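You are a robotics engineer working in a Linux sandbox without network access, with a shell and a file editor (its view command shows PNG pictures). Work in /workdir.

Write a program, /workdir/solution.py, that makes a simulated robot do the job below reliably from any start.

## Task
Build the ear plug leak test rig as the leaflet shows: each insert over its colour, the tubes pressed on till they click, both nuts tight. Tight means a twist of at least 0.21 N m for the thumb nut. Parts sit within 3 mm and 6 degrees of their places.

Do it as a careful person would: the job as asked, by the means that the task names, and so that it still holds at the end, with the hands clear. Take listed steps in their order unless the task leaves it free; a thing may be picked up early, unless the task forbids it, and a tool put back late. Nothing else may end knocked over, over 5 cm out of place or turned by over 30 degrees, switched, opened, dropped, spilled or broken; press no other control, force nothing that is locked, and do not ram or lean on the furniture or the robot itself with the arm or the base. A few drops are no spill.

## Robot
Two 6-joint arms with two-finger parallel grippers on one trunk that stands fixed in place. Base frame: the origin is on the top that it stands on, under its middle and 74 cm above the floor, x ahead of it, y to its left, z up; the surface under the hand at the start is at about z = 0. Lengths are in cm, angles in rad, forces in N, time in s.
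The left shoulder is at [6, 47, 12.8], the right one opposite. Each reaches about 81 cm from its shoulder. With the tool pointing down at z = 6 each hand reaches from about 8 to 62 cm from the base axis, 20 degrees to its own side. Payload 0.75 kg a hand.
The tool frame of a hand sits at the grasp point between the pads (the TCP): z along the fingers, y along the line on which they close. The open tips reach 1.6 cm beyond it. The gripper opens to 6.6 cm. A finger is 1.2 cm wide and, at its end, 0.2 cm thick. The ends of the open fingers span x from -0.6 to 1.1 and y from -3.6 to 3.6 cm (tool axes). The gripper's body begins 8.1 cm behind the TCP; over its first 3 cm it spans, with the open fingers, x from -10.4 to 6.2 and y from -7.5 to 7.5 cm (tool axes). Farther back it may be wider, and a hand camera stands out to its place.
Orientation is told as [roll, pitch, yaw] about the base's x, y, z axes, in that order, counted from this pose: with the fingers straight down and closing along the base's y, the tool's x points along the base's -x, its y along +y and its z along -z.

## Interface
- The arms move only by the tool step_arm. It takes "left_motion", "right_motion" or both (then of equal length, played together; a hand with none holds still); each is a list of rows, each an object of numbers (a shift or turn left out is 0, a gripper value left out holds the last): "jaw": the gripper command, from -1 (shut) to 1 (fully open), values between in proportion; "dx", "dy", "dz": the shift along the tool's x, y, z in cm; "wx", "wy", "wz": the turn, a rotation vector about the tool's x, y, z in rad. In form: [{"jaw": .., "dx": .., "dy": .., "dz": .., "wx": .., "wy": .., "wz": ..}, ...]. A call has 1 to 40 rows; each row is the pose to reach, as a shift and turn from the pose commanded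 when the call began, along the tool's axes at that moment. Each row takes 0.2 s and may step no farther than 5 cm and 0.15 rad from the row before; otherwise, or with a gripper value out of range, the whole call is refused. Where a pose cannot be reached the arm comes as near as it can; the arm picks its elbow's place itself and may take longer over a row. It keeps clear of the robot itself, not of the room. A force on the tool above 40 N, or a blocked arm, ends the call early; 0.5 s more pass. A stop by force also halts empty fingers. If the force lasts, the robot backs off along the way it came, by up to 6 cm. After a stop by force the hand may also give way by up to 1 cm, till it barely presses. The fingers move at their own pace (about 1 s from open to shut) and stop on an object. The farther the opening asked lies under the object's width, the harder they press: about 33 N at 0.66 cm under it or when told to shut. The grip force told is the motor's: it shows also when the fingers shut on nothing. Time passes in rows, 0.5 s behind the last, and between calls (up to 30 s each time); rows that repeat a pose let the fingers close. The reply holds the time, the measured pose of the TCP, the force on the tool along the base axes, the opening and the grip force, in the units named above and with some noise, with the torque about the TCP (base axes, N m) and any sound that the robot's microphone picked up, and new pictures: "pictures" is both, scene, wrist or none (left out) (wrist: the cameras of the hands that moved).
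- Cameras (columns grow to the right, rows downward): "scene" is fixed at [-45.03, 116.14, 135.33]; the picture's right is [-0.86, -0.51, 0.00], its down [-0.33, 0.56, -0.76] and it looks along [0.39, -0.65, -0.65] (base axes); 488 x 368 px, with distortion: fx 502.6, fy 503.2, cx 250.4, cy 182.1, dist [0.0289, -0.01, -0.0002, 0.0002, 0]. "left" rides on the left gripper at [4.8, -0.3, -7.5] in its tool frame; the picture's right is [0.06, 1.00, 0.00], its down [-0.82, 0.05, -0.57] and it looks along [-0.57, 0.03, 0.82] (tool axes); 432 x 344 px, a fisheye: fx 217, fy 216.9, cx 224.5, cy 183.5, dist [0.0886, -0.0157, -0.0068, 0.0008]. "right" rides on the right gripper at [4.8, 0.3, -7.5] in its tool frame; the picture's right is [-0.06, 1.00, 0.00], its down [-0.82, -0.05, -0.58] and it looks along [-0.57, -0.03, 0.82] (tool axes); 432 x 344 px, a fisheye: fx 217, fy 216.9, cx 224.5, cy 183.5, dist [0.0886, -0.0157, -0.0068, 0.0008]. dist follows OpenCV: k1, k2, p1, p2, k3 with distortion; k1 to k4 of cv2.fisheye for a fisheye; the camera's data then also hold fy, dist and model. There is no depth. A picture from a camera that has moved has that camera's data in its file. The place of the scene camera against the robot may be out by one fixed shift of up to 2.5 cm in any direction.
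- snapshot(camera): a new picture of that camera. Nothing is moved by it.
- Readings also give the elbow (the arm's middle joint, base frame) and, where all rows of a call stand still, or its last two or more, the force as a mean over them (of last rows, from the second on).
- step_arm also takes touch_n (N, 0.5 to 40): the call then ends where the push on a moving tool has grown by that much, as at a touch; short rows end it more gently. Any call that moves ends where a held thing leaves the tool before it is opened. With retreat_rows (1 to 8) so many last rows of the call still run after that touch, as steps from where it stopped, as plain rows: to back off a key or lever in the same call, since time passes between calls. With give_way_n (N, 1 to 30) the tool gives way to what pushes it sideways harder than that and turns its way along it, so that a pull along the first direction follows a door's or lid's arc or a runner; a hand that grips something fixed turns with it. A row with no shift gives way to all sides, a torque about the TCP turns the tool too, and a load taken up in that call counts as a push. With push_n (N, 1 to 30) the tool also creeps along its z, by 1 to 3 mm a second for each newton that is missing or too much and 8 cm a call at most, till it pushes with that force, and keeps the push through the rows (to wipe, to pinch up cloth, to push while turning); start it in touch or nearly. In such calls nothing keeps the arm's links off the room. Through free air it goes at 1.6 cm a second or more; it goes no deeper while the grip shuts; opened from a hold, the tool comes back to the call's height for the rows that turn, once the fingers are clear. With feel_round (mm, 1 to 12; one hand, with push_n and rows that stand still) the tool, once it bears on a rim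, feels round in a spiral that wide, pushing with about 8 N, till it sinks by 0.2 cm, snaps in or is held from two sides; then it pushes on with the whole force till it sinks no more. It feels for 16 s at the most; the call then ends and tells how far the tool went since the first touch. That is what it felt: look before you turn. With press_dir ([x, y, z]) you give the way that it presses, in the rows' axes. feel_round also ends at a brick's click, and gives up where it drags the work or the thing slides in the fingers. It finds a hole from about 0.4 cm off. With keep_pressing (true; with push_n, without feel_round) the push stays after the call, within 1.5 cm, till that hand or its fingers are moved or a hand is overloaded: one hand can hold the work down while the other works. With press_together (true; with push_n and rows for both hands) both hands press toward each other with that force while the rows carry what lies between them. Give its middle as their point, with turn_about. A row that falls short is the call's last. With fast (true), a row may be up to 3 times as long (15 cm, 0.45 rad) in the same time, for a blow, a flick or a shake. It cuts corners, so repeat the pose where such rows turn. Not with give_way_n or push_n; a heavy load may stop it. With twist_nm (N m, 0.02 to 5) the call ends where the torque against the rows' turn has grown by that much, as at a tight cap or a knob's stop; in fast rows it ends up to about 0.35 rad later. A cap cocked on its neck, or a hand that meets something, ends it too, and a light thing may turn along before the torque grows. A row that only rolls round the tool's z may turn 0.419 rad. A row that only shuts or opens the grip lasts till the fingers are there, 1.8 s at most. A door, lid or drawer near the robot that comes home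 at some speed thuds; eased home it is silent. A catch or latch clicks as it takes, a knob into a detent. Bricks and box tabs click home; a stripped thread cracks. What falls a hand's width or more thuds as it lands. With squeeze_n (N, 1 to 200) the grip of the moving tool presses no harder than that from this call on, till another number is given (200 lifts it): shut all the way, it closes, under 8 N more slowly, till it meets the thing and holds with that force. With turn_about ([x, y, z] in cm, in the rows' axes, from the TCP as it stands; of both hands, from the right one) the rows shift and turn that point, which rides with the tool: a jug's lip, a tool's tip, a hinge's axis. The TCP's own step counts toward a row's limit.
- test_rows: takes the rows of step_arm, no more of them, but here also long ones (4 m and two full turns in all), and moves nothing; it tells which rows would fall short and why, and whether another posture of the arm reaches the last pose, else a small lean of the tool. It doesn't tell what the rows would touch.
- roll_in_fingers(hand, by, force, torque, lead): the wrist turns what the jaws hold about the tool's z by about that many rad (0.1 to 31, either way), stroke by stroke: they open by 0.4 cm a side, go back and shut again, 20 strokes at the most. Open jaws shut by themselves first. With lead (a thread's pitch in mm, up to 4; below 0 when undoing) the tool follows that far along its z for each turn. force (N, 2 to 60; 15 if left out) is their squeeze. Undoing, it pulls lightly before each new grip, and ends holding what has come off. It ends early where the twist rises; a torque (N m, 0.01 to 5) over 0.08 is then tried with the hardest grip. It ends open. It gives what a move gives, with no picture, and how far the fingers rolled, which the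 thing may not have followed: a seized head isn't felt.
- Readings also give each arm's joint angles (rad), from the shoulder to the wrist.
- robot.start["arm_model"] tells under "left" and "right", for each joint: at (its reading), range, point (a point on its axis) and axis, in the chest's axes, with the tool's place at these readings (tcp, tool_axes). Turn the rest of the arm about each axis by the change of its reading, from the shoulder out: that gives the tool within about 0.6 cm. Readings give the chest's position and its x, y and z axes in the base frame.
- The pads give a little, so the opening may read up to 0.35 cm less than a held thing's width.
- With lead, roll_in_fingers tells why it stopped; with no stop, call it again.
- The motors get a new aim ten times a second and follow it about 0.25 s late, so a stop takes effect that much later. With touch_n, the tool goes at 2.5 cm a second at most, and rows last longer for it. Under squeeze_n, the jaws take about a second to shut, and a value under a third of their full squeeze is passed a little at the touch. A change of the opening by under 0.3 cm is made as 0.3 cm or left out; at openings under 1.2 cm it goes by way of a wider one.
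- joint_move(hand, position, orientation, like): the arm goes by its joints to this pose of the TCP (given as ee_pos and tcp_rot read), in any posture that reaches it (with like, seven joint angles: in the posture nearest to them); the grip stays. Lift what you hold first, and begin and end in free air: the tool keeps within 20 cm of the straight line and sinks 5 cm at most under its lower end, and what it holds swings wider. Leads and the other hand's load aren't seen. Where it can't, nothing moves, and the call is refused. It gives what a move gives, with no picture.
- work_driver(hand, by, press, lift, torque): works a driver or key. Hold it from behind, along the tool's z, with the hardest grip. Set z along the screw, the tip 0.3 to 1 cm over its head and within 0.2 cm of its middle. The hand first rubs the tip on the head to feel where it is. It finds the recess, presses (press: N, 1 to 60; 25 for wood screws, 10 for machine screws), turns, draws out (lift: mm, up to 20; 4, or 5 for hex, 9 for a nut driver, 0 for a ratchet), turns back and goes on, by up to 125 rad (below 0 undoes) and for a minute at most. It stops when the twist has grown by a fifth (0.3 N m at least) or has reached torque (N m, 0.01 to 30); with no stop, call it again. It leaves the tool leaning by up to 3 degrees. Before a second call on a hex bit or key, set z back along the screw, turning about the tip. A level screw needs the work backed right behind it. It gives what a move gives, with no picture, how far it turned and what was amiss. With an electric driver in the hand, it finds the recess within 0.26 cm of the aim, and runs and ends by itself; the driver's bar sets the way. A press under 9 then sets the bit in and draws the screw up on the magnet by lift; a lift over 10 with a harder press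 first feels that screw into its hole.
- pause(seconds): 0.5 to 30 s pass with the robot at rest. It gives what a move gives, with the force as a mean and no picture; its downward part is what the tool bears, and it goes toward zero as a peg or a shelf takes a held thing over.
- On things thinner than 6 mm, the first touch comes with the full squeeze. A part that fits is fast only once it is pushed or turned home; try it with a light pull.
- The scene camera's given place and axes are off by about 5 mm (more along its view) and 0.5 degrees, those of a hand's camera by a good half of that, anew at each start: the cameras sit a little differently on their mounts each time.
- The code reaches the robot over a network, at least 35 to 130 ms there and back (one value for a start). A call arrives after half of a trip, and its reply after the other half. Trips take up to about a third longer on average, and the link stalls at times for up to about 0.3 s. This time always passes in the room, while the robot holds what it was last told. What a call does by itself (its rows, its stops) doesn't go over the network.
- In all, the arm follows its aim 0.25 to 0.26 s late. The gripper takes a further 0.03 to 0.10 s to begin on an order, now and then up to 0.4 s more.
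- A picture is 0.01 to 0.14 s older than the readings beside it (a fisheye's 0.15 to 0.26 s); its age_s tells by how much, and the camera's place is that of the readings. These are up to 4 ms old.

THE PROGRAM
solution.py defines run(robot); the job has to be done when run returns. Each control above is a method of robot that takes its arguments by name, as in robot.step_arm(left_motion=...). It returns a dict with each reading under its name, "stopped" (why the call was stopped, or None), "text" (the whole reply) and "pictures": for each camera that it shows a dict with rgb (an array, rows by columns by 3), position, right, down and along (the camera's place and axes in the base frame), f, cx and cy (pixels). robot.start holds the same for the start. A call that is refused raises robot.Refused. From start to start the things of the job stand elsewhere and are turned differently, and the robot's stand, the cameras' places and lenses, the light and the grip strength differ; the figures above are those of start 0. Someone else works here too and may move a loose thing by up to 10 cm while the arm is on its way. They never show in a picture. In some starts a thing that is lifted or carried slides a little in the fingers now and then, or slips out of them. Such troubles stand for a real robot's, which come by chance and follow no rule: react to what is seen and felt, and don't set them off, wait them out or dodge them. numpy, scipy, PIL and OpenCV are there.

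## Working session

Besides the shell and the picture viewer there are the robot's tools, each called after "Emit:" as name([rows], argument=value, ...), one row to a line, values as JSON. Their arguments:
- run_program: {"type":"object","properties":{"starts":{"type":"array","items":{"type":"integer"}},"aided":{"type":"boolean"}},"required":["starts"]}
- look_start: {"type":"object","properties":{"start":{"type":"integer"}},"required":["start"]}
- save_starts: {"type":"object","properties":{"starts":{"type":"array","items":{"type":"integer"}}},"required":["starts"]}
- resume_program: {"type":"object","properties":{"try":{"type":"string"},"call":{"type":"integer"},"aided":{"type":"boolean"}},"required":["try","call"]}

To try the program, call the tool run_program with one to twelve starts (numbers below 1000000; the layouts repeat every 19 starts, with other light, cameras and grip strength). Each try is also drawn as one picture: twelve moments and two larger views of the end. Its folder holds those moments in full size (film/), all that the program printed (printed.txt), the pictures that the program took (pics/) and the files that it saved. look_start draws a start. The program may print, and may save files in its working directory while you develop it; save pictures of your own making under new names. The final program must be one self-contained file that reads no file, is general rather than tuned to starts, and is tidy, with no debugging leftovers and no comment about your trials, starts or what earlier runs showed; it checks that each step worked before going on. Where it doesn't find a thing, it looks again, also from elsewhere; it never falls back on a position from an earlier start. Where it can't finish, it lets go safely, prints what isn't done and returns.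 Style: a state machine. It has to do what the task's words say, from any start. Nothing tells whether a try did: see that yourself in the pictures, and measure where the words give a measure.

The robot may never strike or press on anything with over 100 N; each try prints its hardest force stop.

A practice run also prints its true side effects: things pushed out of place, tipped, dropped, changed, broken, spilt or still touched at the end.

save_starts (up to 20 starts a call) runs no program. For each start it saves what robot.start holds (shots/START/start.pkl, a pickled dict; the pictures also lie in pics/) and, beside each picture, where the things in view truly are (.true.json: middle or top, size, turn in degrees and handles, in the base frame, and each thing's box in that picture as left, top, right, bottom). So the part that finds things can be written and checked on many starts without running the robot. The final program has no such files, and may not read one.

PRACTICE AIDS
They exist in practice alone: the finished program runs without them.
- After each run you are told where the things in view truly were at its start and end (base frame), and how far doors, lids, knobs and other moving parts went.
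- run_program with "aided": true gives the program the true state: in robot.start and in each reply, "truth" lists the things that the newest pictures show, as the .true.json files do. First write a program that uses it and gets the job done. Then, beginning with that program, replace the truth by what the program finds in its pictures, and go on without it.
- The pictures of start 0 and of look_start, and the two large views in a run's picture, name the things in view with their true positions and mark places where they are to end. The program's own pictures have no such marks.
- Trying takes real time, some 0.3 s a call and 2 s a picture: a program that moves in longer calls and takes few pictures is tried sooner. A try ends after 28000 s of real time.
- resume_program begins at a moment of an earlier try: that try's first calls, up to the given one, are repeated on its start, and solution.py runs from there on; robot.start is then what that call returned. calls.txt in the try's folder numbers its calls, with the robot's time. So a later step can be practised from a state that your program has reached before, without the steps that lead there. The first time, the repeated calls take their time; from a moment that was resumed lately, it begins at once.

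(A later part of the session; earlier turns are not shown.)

```bash
cd /workdir; cat src/40_vision.py; cat dev/x7.py; cat dev/e3.py; cat dev/dbg.py
```

```text
# ------------------------------------------------------------------------------------ vision

# Chroma (log red/green, log blue/green) of each material, counted from the table's.
TONES = {"table": (0.0, 0.0), "grey": (-0.18, 0.27), "blue": (-0.65, 0.72), "green": (-0.72, -0.13),
         "orange": (0.38, -0.42), "brass": (0.08, -0.68), "teal": (-0.84, 0.35)}
TONE_INDEX = {name: index for index, name in enumerate(TONES)}
GLARE = -1  # stands for the material where a pixel is too bright to tell


class View:
    """One picture of a hand camera, with the readings that go with it."""

    def __init__(self, arm, reply):
        self.arm, self.lens = arm, reply["pictures"][arm.name]
        self.joints = arm.read_joints(reply)
        self.opening = reply[arm.name + "_gripper_width"]
        axes = Rotation.from_matrix(np.array([self.lens[k] for k in ("right", "down", "along")]).T)
        self.mount = inv(arm.nominal_tool(self.joints)) @ frame(axes.as_matrix(), self.lens["position"])
        arm.mounts.append(untwist(self.mount))
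        image = cv2.GaussianBlur(self.lens["rgb"].astype(np.float32), (0, 0), 0.7)
        self.size = np.array(image.shape[1::-1])
        self.slopes = cv2.Sobel(image, -1, 1, 0) / 8, cv2.Sobel(image, -1, 0, 1) / 8
        log = np.log(cv2.GaussianBlur(image, (0, 0), 0.7) + 6)
        self.colour = np.dstack([log[..., 0] - log[..., 1], log[..., 2] - log[..., 1], log.mean(2)])
        rows, columns = np.indices(image.shape[:2])
        self.field = np.pad(np.hypot(columns - self.lens["cx"], rows - self.lens["cy"])[4:-4, 4:-4] < 250, 4)
        self.clear = self.clear_of_fingers()
        self.tones = self.ridges = None
        self.loads = []  # the shape of what the hand holds, with its pose in the camera's frame

    def camera(self):
        return self.arm.camera(self.joints, self.mount)[0]

    def project(self, points):
        """Pixels of points that are given in the camera's frame."""
        radius = np.hypot(points[..., 0], points[..., 1]) + 1e-9
        angle = np.minimum(np.arctan2(radius, points[..., 2]), 1.35)
        scale = angle * np.polyval(np.r_[self.lens["dist"][3::-1], 1], angle ** 2) / radius
        return points[..., :2] * scale[..., None] * (self.lens["f"], self.lens["fy"]) + (self.lens["cx"], self.lens["cy"])

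    def pick(self, layer, pixels):
        index = np.clip(np.rint(pixels), 0, self.size - 1).astype(int)
        return layer[index[..., 1], index[..., 0]]

    def clear_of_fingers(self):
        """The pixels that show neither the fingers nor the rim of the lens."""
        covered = np.zeros(self.size[::-1], np.uint8)
        for finger in self.project(apply(inv(self.arm.mount()), fingers(self.opening))):
            for near, far in zip(finger, finger[1:]):
                cv2.fillConvexPoly(covered, cv2.convexHull(np.vstack([near, far]).astype(np.int32)), 1)
        gap = cv2.distanceTransform(1 - covered, cv2.DIST_L2, 3)
        dark = ((self.lens["rgb"].max(2) < 62) & (gap < self.arm.mount_doubt)).astype(np.uint8)
        dark = cv2.dilate(cv2.morphologyEx(dark, cv2.MORPH_OPEN, np.ones((3, 3))), np.ones((7, 7)))
        return self.field & (gap > 3) & (dark == 0)

    def between_fingers(self):
        """The view of a held part, which the fingers never cover."""
        view = copy.copy(self)
        view.clear, view.ridges = self.field, None
        return view

    def classify(self, table_colour):
        """Names each pixel's material, after following the picture's white balance."""
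        pixels = self.colour[self.clear][::5]
        for _ in range(2):
            alike = pixels[norm(pixels[:, :2] - table_colour[:2]) < 0.15]
            if len(alike) > 1000:
                table_colour = np.median(alike, axis=0)
        self.colour = self.colour - table_colour
        self.tones = np.argmin([norm(self.colour[..., :2] - tone) for tone in TONES.values()], axis=0)
        self.tones[(self.tones == TONE_INDEX["table"]) & (self.lens["rgb"][..., :2].min(2) > 240)] = GLARE

    def find_edges(self, pixels, normals, printed, reach):
        """The offset along each normal to the likeliest edge, and whether there is one."""
        steps = np.arange(-reach - 1, reach + 1.01, 0.5)
        across = pixels[:, None] + steps[:, None] * normals[:, None]
        rise = 0
        for side in (-1.2, 0, 1.2):
            at = (across + side * (normals[:, None, ::-1] * (1, -1))).astype(np.float32)
            for axis in (0, 1):
                rise = rise + cv2.remap(self.slopes[axis], at, None, cv2.INTER_LINEAR) * normals[:, None, None, axis] / 3
        rise = np.where(printed[:, None], 3 * np.gradient(rise.mean(2), axis=1), norm(rise))
        peak = (rise[:, 1:-1] > rise[:, :-2]) & (rise[:, 1:-1] >= rise[:, 2:])
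        merit = peak * np.minimum(rise[:, 1:-1], 14) * np.exp(-0.5 * (steps[1:-1] / (0.6 * reach)) ** 2)
        best = merit.argmax(1) + 1
        before, top, after = (rise[np.arange(len(pixels)), best + k] for k in (-1, 0, 1))
        offset = steps[best] + np.clip(0.25 * (before - after) / np.minimum(before - 2 * top + after, -1e-6), -0.5, 0.5)
        return offset, peak.any(1) & (top > 3.0)

    def ridge_maps(self):
        """Blurred edge strength for eight directions of the normal."""
        if self.ridges is None:
            strength = [np.minimum(norm(self.slopes[0] * np.float32(np.cos(a)) + self.slopes[1] * np.float32(np.sin(a))), 12)
                        for a in np.arange(8) * np.pi / 8]
            pure = [np.where(self.clear, np.maximum(strength[k] - 0.7 * strength[k - 4], 0), np.float32(1)) for k in range(8)]
            self.ridges = np.array([cv2.GaussianBlur(layer, (0, 0), 1.5) for layer in pure])
        return self.ridges


class Edges(NamedTuple):
    """The edge points of a thing that are in sight."""
    points: np.ndarray
    runs: np.ndarray      # the thing's axis along which each edge runs
    printed: np.ndarray
    pixels: np.ndarray
    normals: np.ndarray
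    jacobian: np.ndarray  # how far each pixel moves along its normal with the thing's pose


@dataclass
class Fit:
    """A thing's pose in a camera's frame, with what the edges say about it (twists in the thing's frame)."""
    pose: np.ndarray
    information: np.ndarray = None
    target: np.ndarray = None
    count: int = 0       # edge points in sight
    matched: float = 0   # the share of them that lies on an edge
    weakest: float = 0   # that share for the edges of the worst direction or end
    coloured: float = 0  # the share of the surface in sight that has the thing's colour
    whole: bool = False  # both ends are in sight

    def plausible(self):
        """Enough for a thing that is expected just there."""
        return self.count >= 20 and self.matched > 0.45 and self.weakest > 0.33

    def good(self):
        crisp = self.count >= 45 and self.matched > 0.72 and self.weakest > 0.5
        return self.plausible() and self.matched > 0.55 and (self.coloured > 0.5 or crisp)

    def sure(self):
        """Enough to move the whole rig by."""
        return self.good() and self.count > 80 and self.matched > 0.7

    def beats(self, other):
        return self.good() and (self.matched > other.matched + 0.1 or not other.plausible())

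    def merit(self):
        return self.count * self.matched * self.good()


class Fitter:
    """Fits one shape to one view, near a guess. All poses are in the camera's frame."""

    EDGE_SIGMA = 0.7

    def __init__(self, view, shape, tone, guess, axes, sigma, blockers=()):
        self.view, self.shape, self.tone, self.guess, self.blockers = view, shape, tone, guess, blockers
        self.stiffness = adjoint(inv(axes) @ guess) / np.asarray(sigma)[:, None]

    def in_sight(self, points):
        seen = (points[:, 2] > 0.5) & self.view.pick(self.view.clear, self.view.project(points))
        for shape, pose in self.blockers:
            if seen.any():
                seen[seen] = ~shape.hides(inv(pose)[:3, 3], apply(inv(pose), points[seen]), grow=0.05)
        return seen

    def edges(self, pose):
        eye = inv(pose)[:3, 3]
        points, tangents, printed = self.shape.outline(eye)
        seen = ~self.shape.hides(eye, points) & self.in_sight(apply(pose, points))
        points, tangents = points[seen], tangents[seen]
        pixels = self.view.project(apply(pose, points))
        slopes = np.stack([self.view.project(apply(pose, points + 0.01 * axis)) - pixels for axis in np.eye(3)], 1) / 0.01
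        along = np.einsum("nk,nkd->nd", tangents, slopes)
        normals = unit(along)[:, ::-1] * (-1, 1)
        pull = np.einsum("nkd,nd->nk", slopes, normals)
        edges = Edges(points, abs(tangents).argmax(1), printed[seen], pixels, normals, np.c_[np.cross(points, pull), pull])
        return Edges(*(column[norm(along) > 0.22 * norm(pull)] for column in edges))  # none that is seen end on

    def surface(self, pose):
        """Points a little inside the thing that nothing else covers."""
        middle = self.shape.skin.mean(0)
        points = middle + 0.75 * (self.shape.skin[self.shape.skin[:, 2] < 9] - middle)
        return points[self.in_sight(apply(pose, points))]

    def refine(self, pose, reaches=(4, 3, 2, 2)):
        prior = self.stiffness.T @ self.stiffness
        for reach in reaches:
            points, runs, printed, pixels, normals, jacobian = self.edges(pose)
            if len(pixels) < 12:
                return Fit(pose)
            offsets, found = self.view.find_edges(pixels, normals, printed, reach)
            step = np.zeros(6)
            for _ in range(4):
                weights = found / (1 + (4 * (offsets - jacobian @ step) / reach) ** 2) / self.EDGE_SIGMA ** 2
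                information = jacobian.T @ (weights[:, None] * jacobian)
                pull = jacobian.T @ (weights * offsets)
                step = np.linalg.solve(information + prior, pull - prior @ untwist(inv(self.guess) @ pose))
            pose = pose @ twist(step)
        target = np.linalg.solve(information + 0.05 * prior, pull - information @ step)
        range_sigma = norm(pose[:3, 3]) * 0.3 / (np.ptp(pixels, axis=0).max() + 1)
        noise = np.diag([0.002] * 3 + [0.04] * 3) ** 2
        noise[3:, 3:] += range_sigma ** 2 * np.outer(unit(pose[:3, 3]), unit(pose[:3, 3]))
        noise = adjoint(inv(pose)) @ noise @ adjoint(inv(pose)).T
        hits = found & (abs(offsets - jacobian @ step) < 1.0)
        ends = self.shape.ends(points)
        weakest = min((hits[group].sum() + 3) / (group.sum() + 4) for group in ends + [runs == axis for axis in range(3)])
        return Fit(pose, np.linalg.solve(np.eye(6) + information @ noise, information), target, len(pixels),
                   hits.mean(), weakest, self.share(pose, self.tone), min(map(sum, ends)) >= 8)

    def share(self, pose, tone):
        """How much of the thing's place shows this material; low where little of it is in sight."""
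        tones = self.view.pick(self.view.tones, self.view.project(apply(pose, self.surface(pose))))
        return np.sum(tones == TONE_INDEX[tone]) / (np.sum(tones != GLARE) + 3)

    def search(self):
        """The pose within the guess's doubt that best lies on edges and on the thing's colour."""
        points, _, _, _, normals, _ = self.edges(self.guess)
        if len(points) < 12:
            return self.guess
        rng = np.random.default_rng(0)
        keep = rng.permutation(len(points))[:120]
        direction = np.rint(np.arctan2(normals[keep, 1], normals[keep, 0]) * 8 / np.pi).astype(int) % 8
        probes = np.vstack([points[keep], rng.permutation(self.surface(self.guess))[:30]])
        ridges, toned = self.view.ridge_maps(), self.view.tones == TONE_INDEX[self.tone]
        mean, scatter, scale = np.zeros(6), np.eye(6), np.linalg.inv(self.stiffness)
        for count in (1500, 1000, 500, 400, 400, 300, 300):
            trials = rng.multivariate_normal(mean, scatter, count)
            twists = trials @ scale.T
            moved = probes @ Rotation.from_rotvec(twists[:, :3]).as_matrix().transpose(0, 2, 1) + twists[:, None, 3:]
            index = np.clip(np.rint(self.view.project(apply(self.guess, moved))), 0, self.view.size - 1).astype(int)
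            on_edge, inside = index[:, :len(keep)], index[:, len(keep):]
            score = ridges[direction, on_edge[..., 1], on_edge[..., 0]].mean(1) - 0.03 * (trials ** 2).sum(1)
            score += 3 * toned[inside[..., 1], inside[..., 0]].sum(1) / max(inside.shape[1], 1)
            best = trials[np.argsort(-score)[:30]]
            mean, scatter = best.mean(0), 1.5 * np.cov(best.T) + 0.001 * np.eye(6)
        return self.guess @ twist(scale @ mean)

    def run(self, thorough=False):
        fit = self.refine(self.guess)
        if thorough or fit.matched < 0.75 or not fit.good():
            fit = max(fit, self.refine(self.search(), (3, 2, 2)), key=Fit.merit)
        return fit


def run(robot):
    b=Debug(robot);out=sys.stdout;sys.stdout=open('log.txt','w',buffering=1);notes=[]
    at_plan=lambda b,st:st.__name__=='plan'
    def go(st): drive(b,st,at_plan)
    go(b.survey);g=globals();real=g['resting_poses']
    def move(part,way):
        b.part,b.space,b.chosen,b.setbacks=part,b.space_without(part),[],0
        if way is not None: g['resting_poses']=lambda kind:[real(kind)[way]]
        try: b.pick,b.drop,b.spot=b.space.relay(part.kind,b.picks(b.space,part),b.drops(b.space,b.step) if way is None else {})
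        finally: g['resting_poses']=real
        want=tilt_of(b.spot);go(b.approach)
        if b.grip is not None: go(b.reroute)
        if part in b.world.bodies: b.world.lose(part)
        go(b.search);notes.append('%s want %.0f seen %.0f z %.2f'%(part.kind,want,tilt_of(b.part.pose),b.part.pose[2,3]));return b.part
    try:
        for kind,tone,ways in (('nut','brass',(1,2,None,None)),('insert',('blue','green','orange')[int(robot.start['left_force'][0]*10)%3],(1,2,3,None,None))):
            b.todo=[s for s in STEPS if (s.kind,s.tone)==(kind,tone)][:1]+STEPS
            part=min(b.world.loose(kind,tone),key=lambda p:norm(p.centre-(22,0,0)))
            for way in ways:
                if way is None and tilt_of(part.pose)<10: break
                try: part=move(part,way)
                except Setback as e: notes.append(str(e))
    except Exception: notes.append(traceback.format_exc()[-600:])
    b.spy.save();sys.stdout=out;print('\n'.join(notes))
def run(robot):
    b=Debug(robot);drive(b,b.survey,quiet=True)
def rd(a,name): return np.array(a.link.readings[f"{a.name}_{name}"])
Arm.read=rd
def overlay(b,view,name,extra=(),k=2):
    o=cv2.resize(view.lens['rgb'][...,::-1],None,fx=k,fy=k,interpolation=cv2.INTER_CUBIC);C=inv(view.camera())
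    items=[(x.shape,C@x.pose,(0,0,255)) for x in b.world.bodies]+[(s,p,(255,0,255)) for s,p in list(view.loads)+list(extra)]
    for i,(s,p,col) in enumerate(items):
        f=Fitter(view,s,'grey',p,p,np.ones(6),[(a,c) for j,(a,c,_) in enumerate(items) if j!=i])
        for u in f.edges(p).pixels: cv2.circle(o,tuple((((u+.5)*k-.5)*16).astype(int)),10,col,-1,cv2.LINE_AA,4)
    cv2.putText(o,name,(4,16),0,0.6,(0,255,255),1);cv2.imwrite(name+'.jpg',o)
_call=Link.call
def call(l,name,**k):
    r=_call(l,name,**k)
    if r['stopped'] or extra(r): print('   #%d %s'%(l.robot.n(),name),r['stopped'] or '',*extra(r))
    return r
Link.call=call
_straight=Arm.straight
def straight(a,pose,step,**k):
    _straight(a,pose,step,**k);M=a.tool(a.joints)
    if Debug.verbose: print('   #%d z %.2f err'%(a.link.robot.n(),pose[2,3]),((M-pose)[:3,3]*10).round(1),'F',a.read('force'),'w',a.opening)
Arm.straight=straight
_push=Arm.push
def push(a,pose,f0,f):
    c=a.link.clicked;_push(a,pose,f0,f)
    if Debug.pushes or c!=a.link.clicked: print('   push',f,((a.tool(a.joints)-pose)[:3,3]*10).round(1),a.read('force'),a.opening)
Arm.push=push
_turn=Builder.turn_nut
def turn_nut(b,angle,speed):
    _turn(b,angle,speed);print('%.2f'%b.arm.torque,end=' ')
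Builder.turn_nut=turn_nut
def register():
    m=types.ModuleType(__name__);m.__dict__.update(globals());sys.modules[__name__]=m
class Debug(Builder):
    verbose=False;pushes=False
    def __init__(s,robot):
        s.spy=Spy(robot);super().__init__(s.spy);s.t0=time.time()
    def n(s): return s.spy.n()
    def dump(s,state):
        register();keep=(s.spy,s.space,s.view);s.spy=s.link.robot=s.space=None
        if keep[2] is not None: s.view=copy.copy(s.view);s.view.slopes=s.view.colour=s.view.ridges=None
        try: pickle.dump((s,state,keep[0].n()),open('state%03d.pkl'%keep[0].n(),'wb'))
        finally: s.spy,s.space,s.view=keep;s.link.robot=s.spy
    @staticmethod
    def resume(robot,path):
        register();s,state,n=pickle.load(open(path,'rb'));s.spy=s.link.robot=Spy(robot);s.spy.first=n;s.t0=time.time()
        fresh=Builder(s.spy)
        if 'arm' not in s.__dict__: s.arm=s.pick.arm
        for k,v in fresh.__dict__.items(): s.__dict__.setdefault(k,v)
        for k,v in fresh.world.__dict__.items(): s.world.__dict__.setdefault(k,v)
        for x in s.world.bodies+s.world.retired+[s.part]:
            if x is not None and x.kind!="base": x.shape=SHAPES[x.kind]
        s.todo=STEPS[len(STEPS)-len(s.todo):]
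        s.space=Space([x for x in s.world.bodies if x is not s.part])
        if s.view is not None:
            v=s.view;w=View(v.arm,{**s.link.readings,'pictures':{v.arm.name:v.lens}});v.arm.mounts.pop();v.slopes,v.colour=w.slopes,w.colour;v.classify(s.table_colour)
        return s,getattr(s,state)
    def look(s):
        g=s.grip;P=s.world.base.pose if s.world.base else None;old=list(s.world.bodies)
        try: shown=super().look()
        finally: overlay(s,s.view,'v%03d'%s.n())
        d=untwist(inv(P)@s.world.base.pose)
        gd=None if g is None else untwist(g@inv(s.grip))*np.r_[[57.3]*3,[10]*3]
        print('   #%d look'%s.n(),''.join('B' if x.kind=='base' else x.kind[0] for x in shown),*(['base d %.1f %.1f %.1f'%(d[3]*10,d[4]*10,np.degrees(d[2]))] if norm(d[3:])>0.03 else []),*(['grip d',gd.round(1)] if g is not None and abs(gd).max()>0.8 else []),*(['UNSEEN'] if g is not None and not s.grip_seen else []),*(['miss',(s.misses()*[10,10,1]).round(2).tolist(),'Fz',s.arm.read('force')[2]] if g is not None and s.drop and norm(s.misses()[0,:2])<1 else []),*['GONE '+x.kind for x in old if x not in s.world.bodies])
        return shown
def drive(b,state,stop=lambda b,st:False,quiet=False):
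    out=sys.stdout;notes=[]
    if quiet: sys.stdout=open('log.txt','w',buffering=1)
    try:
        while state:
            b.dump(state.__name__)
            if stop(b,state): break
            print('#%d t%.0f/%.0f %s %s'%(b.n(),b.link.readings['time'],time.time()-b.t0,state.__name__,b.step if b.todo else ''),flush=True)
            st=state
            try: state=state()
            except Setback as e: notes.append('#%d %s %s: %s'%(b.n(),st.__name__,b.step.kind if b.todo else '',str(e)[:70]));print('SETBACK',end=' ');state=b.after(e);continue
            if state==b.approach or st==b.reroute: print('   ',b.drop.arm.name,b.part.centre,'cost %.1f %.1f'%(b.pick.cost,b.drop.cost),'tilt %.0f'%np.degrees(np.arctan2(-b.drop.grip[0,2],-b.drop.grip[2,2])),'h',b.pick.height,b.drop.height,'' if b.spot is None else b.spot[:2,3])
            if st==b.survey: print('   unfound',b.world.unfound)
    except Exception: print(traceback.format_exc()[-1200:]);notes.append(traceback.format_exc()[-500:])
    finally:
        b.spy.save();sys.stdout=out
        if quiet: print('left',len(b.todo),'real %.0f s'%(time.time()-b.t0));print('\n'.join(notes[:12]))
def tilt_of(p): return np.degrees(np.arccos(np.clip(p[2,2],-1,1)))
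_recognise=World.recognise
def recognise(w,views,guess):
    T=[];_s=w.sight
    def sight(v,body,*a): T.append(body);return _s(v,body,*a)
    w.sight=sight
    try: r=_recognise(w,views,guess)
    finally: del w.sight
    if guess.fallen:
        e={}
        for t in T: k=int(round(tilt_of(t.pose)));e[k]=max(e.get(k,0),int(t.evidence()))
        print('   recognise',guess.kind,guess.centre,e,None if r is None else (r.centre,'tilt %.0f'%tilt_of(r.pose),len(r.sightings)))
    return r
World.recognise=recognise
```

```bash
cd /workdir; cat src/60_motion.py src/70_planning.py
```

```text
# ------------------------------------------------------------------------------------ motion

FULL_OPENING = 6.6
STIFFNESS = np.array([4300, 21000, 42000, 7000, 3700, 1040])  # of each joint's drive, in N cm per rad


def jaw_for(opening):
    return np.clip(2 * opening / FULL_OPENING - 1, -1, 1)


def friction(joints):
    """Command minus reading for each joint at rest, and by how much more it trails when it moves."""
    reach = rot((0, joints[1], 0))[0] @ UPPER_ARM + FOREARM * np.sin(joints[1] + joints[2])
    shoulder = 0.45 * max(reach, 20) - 1
    return np.array([[0, -3 - shoulder, -6, 0, 0, 0], [3, shoulder, 7, 3, 5, 3]]) * 1e-3


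class Arm(Kinematics):
    """Moves one arm along joint paths and makes up for its friction and sag."""

    def __init__(self, name, link):
        super().__init__(name)
        self.link = link
        self.aim = self.joints                       # the readings that the last move was to reach
        self.command = self.nominal_tool(self.aim)   # the pose that the robot was last told
        self.sag = np.zeros((2, 6))                  # what the friction model misses, for each way
        self.lead = np.zeros(6)                      # from -1 to 1: the way each joint is being driven
        self.adrift = True                           # the robot has changed its command by itself

    @property
    def joints(self):
        return self.read_joints(self.link.readings)

    @property
    def opening(self):
        return self.link.readings[self.name + "_gripper_width"]

    @property
    def squeezing(self):
        return self.link.readings[self.name + "_grasp_force"] > 4

    def command_for(self, joints):
        middle, slack = friction(joints)
        return joints + middle + self.lead * slack + (self.sag * [1 - self.lead, 1 + self.lead]).mean(0)

    def learn(self, gain):
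        share = np.array([0.7 - 0.3 * self.lead, 0.7 + 0.3 * self.lead])
        self.sag = np.clip(self.sag + gain * share * (self.aim - self.joints), -0.02, 0.02)

    def send(self, commands, jaw=None, picture=False, **options):
        """Plays one row for each set of joint commands; gives the last reply."""
        for first in range(0, len(commands), 40):
            poses = [self.nominal_tool(joints) for joints in commands[first:first + 40]]
            rows = [dict(zip(("wx", "wy", "wz", "dx", "dy", "dz"), untwist(inv(self.command) @ pose).tolist()))
                    for pose in poses]
            if jaw is not None:
                rows = [dict(row, jaw=float(jaw)) for row in rows]
            if picture and first + 40 >= len(commands):
                options["pictures"] = "wrist"
            reply = self.link.call("step_arm", **{self.name + "_motion": rows}, **options)
            self.command = poses[-1]
            self.heed(reply)
        return reply

    def heed(self, reply):
        if reply["stopped"] or "out of reach" in reply["text"]:
            self.lose_track()
            raise Setback(f"the arm has stopped ({reply['stopped'] or 'out of reach'})")

    def lose_track(self):
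        self.aim = self.joints
        self.command = self.nominal_tool(self.aim)
        self.adrift = True

    def set_joints(self, aim, lead):
        """Tells the robot a nearby pose as an absolute one, which it takes up more exactly than a row."""
        self.aim, self.lead = aim, lead
        joints = self.command_for(aim)
        self.command = self.nominal_tool(joints)
        attitude = Rotation.from_matrix((self.command @ inv(DOWN))[:3, :3]).as_euler("xyz")
        reply = self.link.call("joint_move", hand=self.name, position=self.command[:3, 3].tolist(),
                               orientation=attitude.tolist(), like=np.insert(joints, 2, 0).tolist())
        self.adrift = False
        self.heed(reply)

    def anchor(self):
        if self.adrift:
            self.set_joints(self.joints, np.zeros(6))

    def nudge(self, pose, learn=True):
        """A move of some millimetres. Joints that are in place stay where their friction holds them."""
        aim = self.path([pose])[0]
        gap = aim - self.joints
        self.set_joints(aim, np.sign(gap) * (abs(gap) > 0.0009))
        if learn:
            self.learn(0.4)

    def follow(self, path, learn=True, **options):
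        """Takes the readings through the path, one row for each entry."""
        start = self.joints
        wanted = np.clip(75 * np.diff(np.vstack([start, path]), axis=0) / friction(start)[1], -1, 1)
        ramp = int(3 * abs(wanted[0] - self.lead).max())
        commands = []
        for joints, lead in zip([start] * ramp + list(path), [wanted[0]] * ramp + list(wanted)):
            self.lead = self.lead + np.clip(lead - self.lead, -1 / 3, 1 / 3)
            commands.append(self.command_for(joints))
        self.aim = path[-1]
        self.send(commands, **options)
        if learn:
            self.learn(0.5)

    def pace(self, fine, step, **options):
        """Follows a finely given joint path at step cm a row, easing in and out."""
        poses = [self.nominal_tool(joints) for joints in fine]
        moves = np.array([untwist(inv(a) @ b) for a, b in zip(poses, poses[1:])])
        way = np.r_[0, np.cumsum(np.maximum(norm(moves[:, 3:]), 32 * norm(moves[:, :3])))]
        for count in itertools.count(1):
            rows = np.arange(count)
            steps = np.minimum(step, np.minimum(0.3 * 2.0 ** rows, 0.12 * 2.0 ** rows[::-1]))
            if steps.sum() >= way[-1]:
                break
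        marks = np.cumsum(steps) * way[-1] / steps.sum()
        self.follow(np.array([np.interp(marks, way, column) for column in fine.T]).T, **options)

    def glide(self, waypoints, step=3.0, **options):
        """Goes by the joints through the waypoints, in free air."""
        self.anchor()
        corners = np.vstack([self.joints, waypoints])
        legs = [np.linspace(a, b, 13)[:-1] for a, b in zip(corners, corners[1:])]
        self.pace(np.vstack(legs + [corners[-1]]), step, **options)

    def path(self, poses):
        path = [self.joints_for(pose, margin=-0.02) for pose in poses]
        if any(joints is None for joints in path):
            raise Setback("the way is out of reach")

    def straight(self, pose, step, **options):
        """Takes the tool along a straight line to the pose."""
        start = self.tool(self.joints)
        gap = untwist(inv(start) @ pose)
        self.pace(self.path([start @ twist(share * gap) for share in np.linspace(0, 1, 21)]), step, **options)

    def winding(self, force):
        """By how much the commands lead the joints when the fingertips push down with the force."""
        links = self.true_links(self.aim)
        wrench = np.r_[np.cross(apply(links[-1], FINGERTIP), (0, 0, -force)), 0, 0, -force]
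        return wrench @ self.jacobian(links) / STIFFNESS

    def push(self, pose, before, force):
        """Winds up the joints to push down with the force, and steers the tool back to the upright line through the pose."""
        self.aim = self.path([shift(z=self.tool(self.joints)[2, 3] - pose[2, 3]) @ pose])[0]
        self.lead = np.zeros(6)
        self.learn(0.6)
        self.send([self.command_for(self.aim) + self.winding(now) for now in ((before + force) / 2, force, force)])

    @property
    def spun(self):
        """How far the wrist is turned about the tool's z."""
        return -self.side * self.joints[5]

    @property
    def torque(self):
        """The torque against a turn about the tool's z."""
        return -self.tool(self.joints)[:3, 2] @ self.link.readings[self.name + "_torque"]

    def spin(self, angle, speed):
        """Turns the wrist alone about the tool's z, by speed rad a row."""
        aims = np.linspace(self.aim, self.aim + (0, 0, 0, 0, 0, -self.side * angle), int(abs(angle) / speed) + 2)[1:]
        self.aim = aims[-1]
        self.send([self.command_for(aim) for aim in aims])

    def rest(self, rows=4, **options):
        """Stands still, with the command in the middle of the friction's range."""
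        commands = []
        for _ in range(rows):
            self.lead = self.lead - np.clip(self.lead, -1 / 3, 1 / 3)
            commands.append(self.command_for(self.aim))
        return self.send(commands, **options)

    def set_opening(self, opening, rows=6, squeeze=200):
        self.rest(rows, jaw=jaw_for(opening), squeeze_n=squeeze)

    def let_go(self, width):
        """Stops pressing, then opens a little at a time: a sudden release flicks loose parts away."""
        self.aim = self.joints
        self.rest(5)
        for play in (0.1, 0.5, 0.9):
            self.set_opening(width + play, 4)


class Setback(Exception):
    """A step did not work; the state machine decides how to go on."""


class Link:
    """The connection to the robot, with its latest readings."""

    def __init__(self, robot):
        self.robot, self.readings = robot, dict(robot.start)
        self.clicked = False

    def call(self, name, **arguments):
        try:
            reply = getattr(self.robot, name)(**arguments)
        except self.robot.Refused as refusal:
            raise Setback(f"the robot refused a call ({refusal})") from refusal
        self.readings.update(reply)
        self.clicked |= bool(re.search(r"heard:.*(snap|click)", reply["text"]))
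        return reply


# ---------------------------------------------------------------------------------- planning

FREE_AIR = 1.5  # the clearance that fast moves keep
LIFT = 5.5      # how high a part is lifted off the table
UNSEEN = 3.5    # the height of what may lie on the table unnoticed


def grip_at(x, z, tilt, back=0.0):
    """The tool in a part's frame, closing along its y, with a point back from the fingertips at (x, z)."""
    return shift(x=x, z=z) @ turn(y=tilt) @ DOWN @ shift(*(0, 0, back) - FINGERTIP)


def make_grips():
    """The ways to hold each part, with a cost for each."""
    grips = {}
    for kind, tips in (("tray", 1.0), ("deck", 0.15), ("bar", 0.15)):
        grips[kind] = [(abs(tilt) + 0.25 * abs(x), grip_at(x, tips + 0.55 * abs(np.sin(tilt)), tilt))
                       for tilt in np.radians([-40, -30, -20, -14, -7, 0, 10, 20, 30]) for x in (-1.5, -0.75, 0, 0.75, 1.5)]
    grips["insert"] = [(1.5 * abs(tilt), grip_at(0, 1.9 + 0.3 * abs(tilt), tilt, 0.55))
                       for tilt in np.radians([-40, -25, -12, 0, 12, 25, 40])]
    grips["insert"] += [(2.0, grip_at(0, 1.6, tilt, 0.7)) for tilt in np.radians([-100, -80, -60, 60, 80, 100])]
    grips["tube"] = [(cost, grip_at(0, height, np.radians(tilt), 1.25)) for cost, tilt, height in
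                     ((0.5, -58, 5), (0.4, -45, 5.5), (0.3, -33, 6), (2.5, 33, 6), (1.3, 45, 5.5), (0.9, 58, 5))]
    grips["tube"] += [(1 + 0.1 * abs(height - 4), grip_at(0, height, tilt, 1.15))
                      for tilt in np.radians([-90, -79, -68, 68, 79, 90]) for height in (1.8, 4.0, 6.2)]
    grips["nut"] = [(0.0, shift(z=0.4 + FINGERTIP[2]) @ DOWN)]
    grips["nut"] += [(1 + abs(tilt), grip_at(0, min(0.75 + 0.4 * abs(tilt), 1.05), tilt, 0.55))
                     for tilt in np.radians([-80, -45, -34, -17, 17, 34, 45, 80])]
    grips["nut"] += [(cost + 1, shift(z=1.5) @ turn(y=np.pi) @ grip) for cost, grip in grips["nut"]]  # hub up
    return grips


def from_above(tool):
    return tool[2, 2] < -0.45


def open_for(kind):
    return min(WIDTH[kind] + 1.6, FULL_OPENING)


GRIPS = make_grips()
ON_NUT = GRIPS["nut"][:1]
ON_RIM = [(6 * abs(tilt), grip_at(-0.45 * np.sign(tilt), 8.0 + 0.55 * abs(np.sin(tilt)), tilt))
          for tilt in np.radians([0, -8, 8, -16, 16, -24, 24])]
ROUND = [turn(z=angle) for angle in np.arange(24) * np.pi / 12]
SYMMETRIES = {"tray": ROUND[::12], "deck": ROUND[::12], "bar": ROUND[::12], "insert": ROUND, "nut": ROUND,
              "tube": ROUND + [shift(z=8.0) @ turn(y=np.pi) @ spin for spin in ROUND]}
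# What belongs to the robot and stands on the table: the trunk and the feet of the arms.
FIXTURES = [(Shape().rod(0, 4.9, 0, 8.0).rod(-1.5, 4.5, 8.0, 60.0), np.eye(4))]
FIXTURES += [(Shape().rod(0, 11.0, 0, 6.0).rod(0, 7.0, 6.0, 17.0), shift(6.0, y)) for y in (-47.0, 47.0)]


@dataclass
class Station:
    """A place where the tool takes or leaves a part, and the upright way to it from free air."""
    arm: Arm
    grip: np.ndarray      # the tool in the part's frame
    symmetry: np.ndarray  # the turn of the part's frame that the grip is counted in
    height: float
    top: np.ndarray       # the joints at the top of the way
    cost: float

    def tool(self, pose):
        return pose @ self.symmetry @ self.grip


class Space:
    """The distance to the nearest obstacle on a grid, and ways for the arms through it."""

    LOW, HIGH, STEP, CAP = np.array([-24.0, -62.0, -1.0]), np.array([68.0, 62.0, 62.0]), 0.5, 7.0

    def __init__(self, bodies):
        self.posts = [apply(body.pose, POST_CORES) for body in bodies if body.kind == "base"]  # too thin for the grid
        self.field = np.full(np.rint((self.HIGH - self.LOW) / self.STEP).astype(int), self.CAP, np.float32)
        for shape, pose in FIXTURES + [(body.shape, body.pose) for body in bodies]:
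            extent = apply(pose, shape.skin)
            first = np.maximum((extent.min(0) - self.CAP - 2 - self.LOW) / self.STEP, 0).astype(int)
            last = np.minimum((extent.max(0) + self.CAP + 2 - self.LOW) / self.STEP, self.field.shape).astype(int)
            window = tuple(slice(a, max(a, b)) for a, b in zip(first, last))
            cells = np.moveaxis(np.mgrid[window], 0, -1)
            gaps = shape.distance(apply(inv(pose), self.LOW + self.STEP * cells.reshape(-1, 3)))
            self.field[window] = np.minimum(self.field[window], gaps.reshape(cells.shape[:3]))

    def gap(self, points):
        index = np.moveaxis((points - self.LOW) / self.STEP, -1, 0)
        return np.minimum(map_coordinates(self.field, index, order=1, mode="nearest"),
                          np.minimum(self.HIGH[0] - points[..., 0], self.HIGH[1] - abs(points[..., 1])))

    def clearance(self, arm, joints, opening, load=None, over_table=True):
        """The least gap round the hand, the forearm, the elbow and a load (points in the tool's frame)."""
        links = arm.true_links(joints)
        hand, tips = apply(links[-1], HAND_SKIN), apply(links[-1], fingers(opening).reshape(-1, 3))
        forearm = np.linspace(links[2, :3, 3], links[3, :3, 3], 8)
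        low = np.vstack([hand, tips] + ([] if load is None else [apply(links[-1], load)]))
        table = low[:, 2].min() - UNSEEN if over_table else hand[:, 2].min()
        wall = self.HIGH[1] - abs(apply(links[1], UPPER_ARM * (0, 0, 1))[1]) - 8.0
        posts = [norm(np.maximum(abs(apply(inv(links[-1]), cores)[:, None] - HAND_MIDDLES) - HAND_HALVES, 0)).min() - 0.45
                 for cores in self.posts]
        return min(self.gap(low).min(), np.minimum(self.gap(forearm), forearm[:, 2]).min() - 3.2, table, wall, *posts)

    def way_out(self, points):
        """A small level shift that frees a part from what it lies against."""
        shifts = np.vstack([np.zeros(3), ring(0.7, 12), ring(1.4, 12)])
        gaps = self.gap(points + shifts[:, None]).min(1)
        return shifts[np.argmax(np.minimum(gaps, 1.2) - 0.2 * norm(shifts))]

    def station(self, arm, kind, pose, grip, symmetry, rise, least=0.3):
        """The station for this grip on a part at the pose, or None. The part has to rise by rise at least."""
        tool = pose @ symmetry @ grip
        opening = open_for(kind)
        level = abs(tool[2, 1]) < (0.5 if SHAPES[kind].boxes else 0.135)
        if not (level and from_above(tool)) or apply(tool, fingers(opening))[..., 2].min() < -0.2:
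            return None
        load, tightest, strain = apply(inv(symmetry @ grip), SHAPES[kind].skin), self.CAP, 0
        for height in np.r_[0, np.arange(1.0, rise, 1.5), np.arange(rise, 24, 1.5)]:
            joints = arm.joints_for(shift(z=height) @ tool)
            if joints is None:
                return None
            tightest = min(tightest, self.clearance(arm, joints, opening, over_table=False))
            if tightest < least:
                return None
            strain = max(strain, 0.75 - joints[2], 0.5 - joints[4], (abs(joints[[3, 5]]) - (1.3, 2.5)).max())
            if height >= rise and self.clearance(arm, joints, opening, load) >= FREE_AIR:
                cost = 1.0 / min(tightest, 2.5) + 2 * strain + 0.02 * height + 0.1 * abs(joints[5]) + 0.1 * abs(joints[3])
                return Station(arm, grip, symmetry, height, joints, cost)
        return None

    def best_station(self, arm, kind, pose, grip, rise):
        stations = (self.station(arm, kind, pose, grip, symmetry, rise) for symmetry in SYMMETRIES[kind])
        return min(filter(None, stations), key=lambda station: station.cost, default=None)

    def stations(self, arms, kind, pose, rise, grips):
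        """The best station for each arm and grip that has one."""
        found = {}
        for arm, (cost, grip) in itertools.product(arms, grips):
            station = self.best_station(arm, kind, pose, grip, rise)
            if station:
                station.cost += cost / 2
                found[arm, id(grip)] = station
        return found

    def reaches(self, arms, part):
        """Whether some grip takes the part with room to spare."""
        return any(self.station(arm, part.kind, part.pose, grip, symmetry, LIFT, least=0.6)
                   for _, grip in GRIPS[part.kind] for arm in arms for symmetry in SYMMETRIES[part.kind])

    @staticmethod
    def direct(picks, drops):
        """The cheapest pair of stations with the same arm and grip: (cost, pick, drop)."""
        pairs = [(pick.cost + drops[key].cost, pick, drops[key]) for key, pick in picks.items() if key in drops]
        return min(pairs, key=lambda pair: pair[0], default=(np.inf, None, None))

    def free_spots(self, kind, rests, arms):
        """Poses on the table that are handy for these arms, the roomiest first."""
        spots = []
        for x, y, rest in itertools.product(range(8, 46, 2), range(-30, 31, 2), rests):
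            pose = shift(x, y) @ rest
            room = self.gap(apply(pose, SHAPES[kind].skin[::3])).min()
            strain = sum(max(norm(arm.shoulder[:2] - (x, y)) - 42, 0) for arm in arms)
            if room > 1.2:
                spots.append((12 / min(room, 6) + 0.2 * strain + 0.02 * abs(x - 20), pose))
        return [pose for _, pose in sorted(spots, key=lambda spot: spot[0])[:150]]

    def leg(self, kind, stations, pose):
        """The cheapest of the stations together with one of the same grip at the pose: (cost, that station, this one)."""
        return min(((station.cost + other.cost, station, other) for station in stations[:4]
                    if (other := self.best_station(station.arm, kind, pose, station.grip, LIFT))),
                   key=lambda option: option[0], default=None)

    def relay(self, kind, picks, drops):
        """A spot on the table for the part, as nearly upright as it can be turned, and if possible one from which
        it can go on to the rig: (pick, drop at the spot, its pose there)."""
        def usable(stations, arm):
            return sorted((station for station in stations.values() if station.arm is arm and
                           any(from_above(rests[0] @ symmetry @ station.grip) for symmetry in SYMMETRIES[kind])),
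                          key=lambda station: station.cost)

        for rests in resting_poses(kind):
            options = []
            for giver, taker in itertools.product(*[dict.fromkeys(arm for arm, _ in ends) for ends in (picks, drops or picks)]):
                givers, takers, served = usable(picks, giver), usable(drops, taker), 0
                for pose in self.free_spots(kind, rests, [giver, taker]) if givers else []:
                    if served < 6 and (first := self.leg(kind, givers, pose)):
                        second = self.leg(kind, takers, pose)
                        options.append((first[0] + (second[0] if second else 100), first[1], first[2], pose))
                        served += second is not None or not takers
            if options:
                return min(options, key=lambda option: option[0])[1:]
        raise Setback("there is no spot to set the part down")

    def headroom(self, arm, opening, load):
        """How far the hand has to rise to be in free air, as far as it can."""
        tool, reached = arm.tool(arm.joints), 0.0
        for height in np.arange(0, 24.0):
            joints = arm.joints_for(shift(z=height) @ tool, margin=0)
            if joints is None:
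                break
            reached = height
            if self.clearance(arm, joints, opening, load) >= FREE_AIR:
                break
        return reached

    def lookouts(self, arm, target, load, lowest):
        """Joints from which the camera has the target in sight, from different sides, the easiest first."""
        found, bearing = [], (0, -0.2, 1) if load is None else (0.7, -0.45, 1)  # clear of the fingers and the load
        for yaw in np.arange(12) * np.pi / 6:
            for rise, pitch in ((0, -0.25), (6, -0.25), (0, 0.15), (6, 0.15), (12, -0.1), (9, 0.4)):
                tool = pointing_down((0, 0, 0), yaw, pitch)
                camera = tool @ arm.mount()
                ray = camera[:3, :3] @ bearing
                eye = target - ray * (lowest + rise - target[2]) / -ray[2]
                joints = arm.joints_for(shift(*eye - camera[:3, 3]) @ tool, margin=0.15)
                if (joints is not None and self.gap(np.linspace(target, eye, 16)[4:]).min() > 0.5
                        and self.clearance(arm, joints, FULL_OPENING, load) > FREE_AIR + 1):
                    found.append((0.1 * rise + abs(joints - arm.joints) @ (1, 1, 1, 0.5, 0.5, 0.3), joints))
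                    break
        return sorted(found, key=lambda lookout: lookout[0])

    def passable(self, arm, start, goal, opening, load, margin):
        reach = abs(goal - start) @ (60, 60, 50, 25, 27, 13) + 1e-6
        share = 0.0
        while share < 1:
            spare = self.clearance(arm, start + share * (goal - start), opening, load) - margin
            if spare < 0:
                return False
            share += (1.5 * spare + 1.0) / reach
        return True

    def route(self, arm, start, goal, opening, load=None):
        """Joint waypoints from start to goal, by a road map whose legs are checked as they are needed."""
        ends = [min(FREE_AIR - 0.2, 0.8 * self.clearance(arm, joints, opening, load) - 0.1) for joints in (start, goal)]
        nodes, rng, checked = [start, goal], np.random.default_rng(0), {}
        for size in (2, 30, 90):
            for _ in range(40 * size):
                if len(nodes) >= size:
                    break
                share = rng.choice([0, 1, rng.random()])
                near = arm.tool(start + share * (goal - start) + rng.normal(size=6) * 0.004 * size * rng.random())
                offset = rng.normal(size=3) * (0.2 * size * rng.random(), 0.2 * size * rng.random(), 0)
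                joints = arm.joints_for(shift(*offset + (0, 0, rng.uniform(0, max(28 - near[2, 3], 3)))) @ near)
                if joints is not None and self.clearance(arm, joints, opening, load) > FREE_AIR + 0.5:
                    nodes.append(joints)
            scaled = np.array(nodes) * (45, 45, 35, 15, 15, 6)
            lengths = norm(scaled[:, None] - scaled) + 3.0
            while True:
                for leg, free in checked.items():
                    lengths[leg] = lengths[leg[::-1]] = lengths[leg] if free else np.inf
                before = dijkstra(lengths, indices=1, return_predecessors=True)[1]
                if before[0] < 0:
                    break
                way = [0]
                while way[-1] != 1:
                    way.append(before[way[-1]])
                for a, b in zip(way, way[1:]):
                    if (a, b) not in checked:
                        margin = min([FREE_AIR] + [ends[k] for k in (a, b) if k < 2])
                        checked[a, b] = self.passable(arm, nodes[a], nodes[b], opening, load, margin)
                    if not checked[a, b]:
                        break
                else:
                    return [nodes[k] for k in way[1:]]
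        raise Setback("there is no free way for the arm")
```

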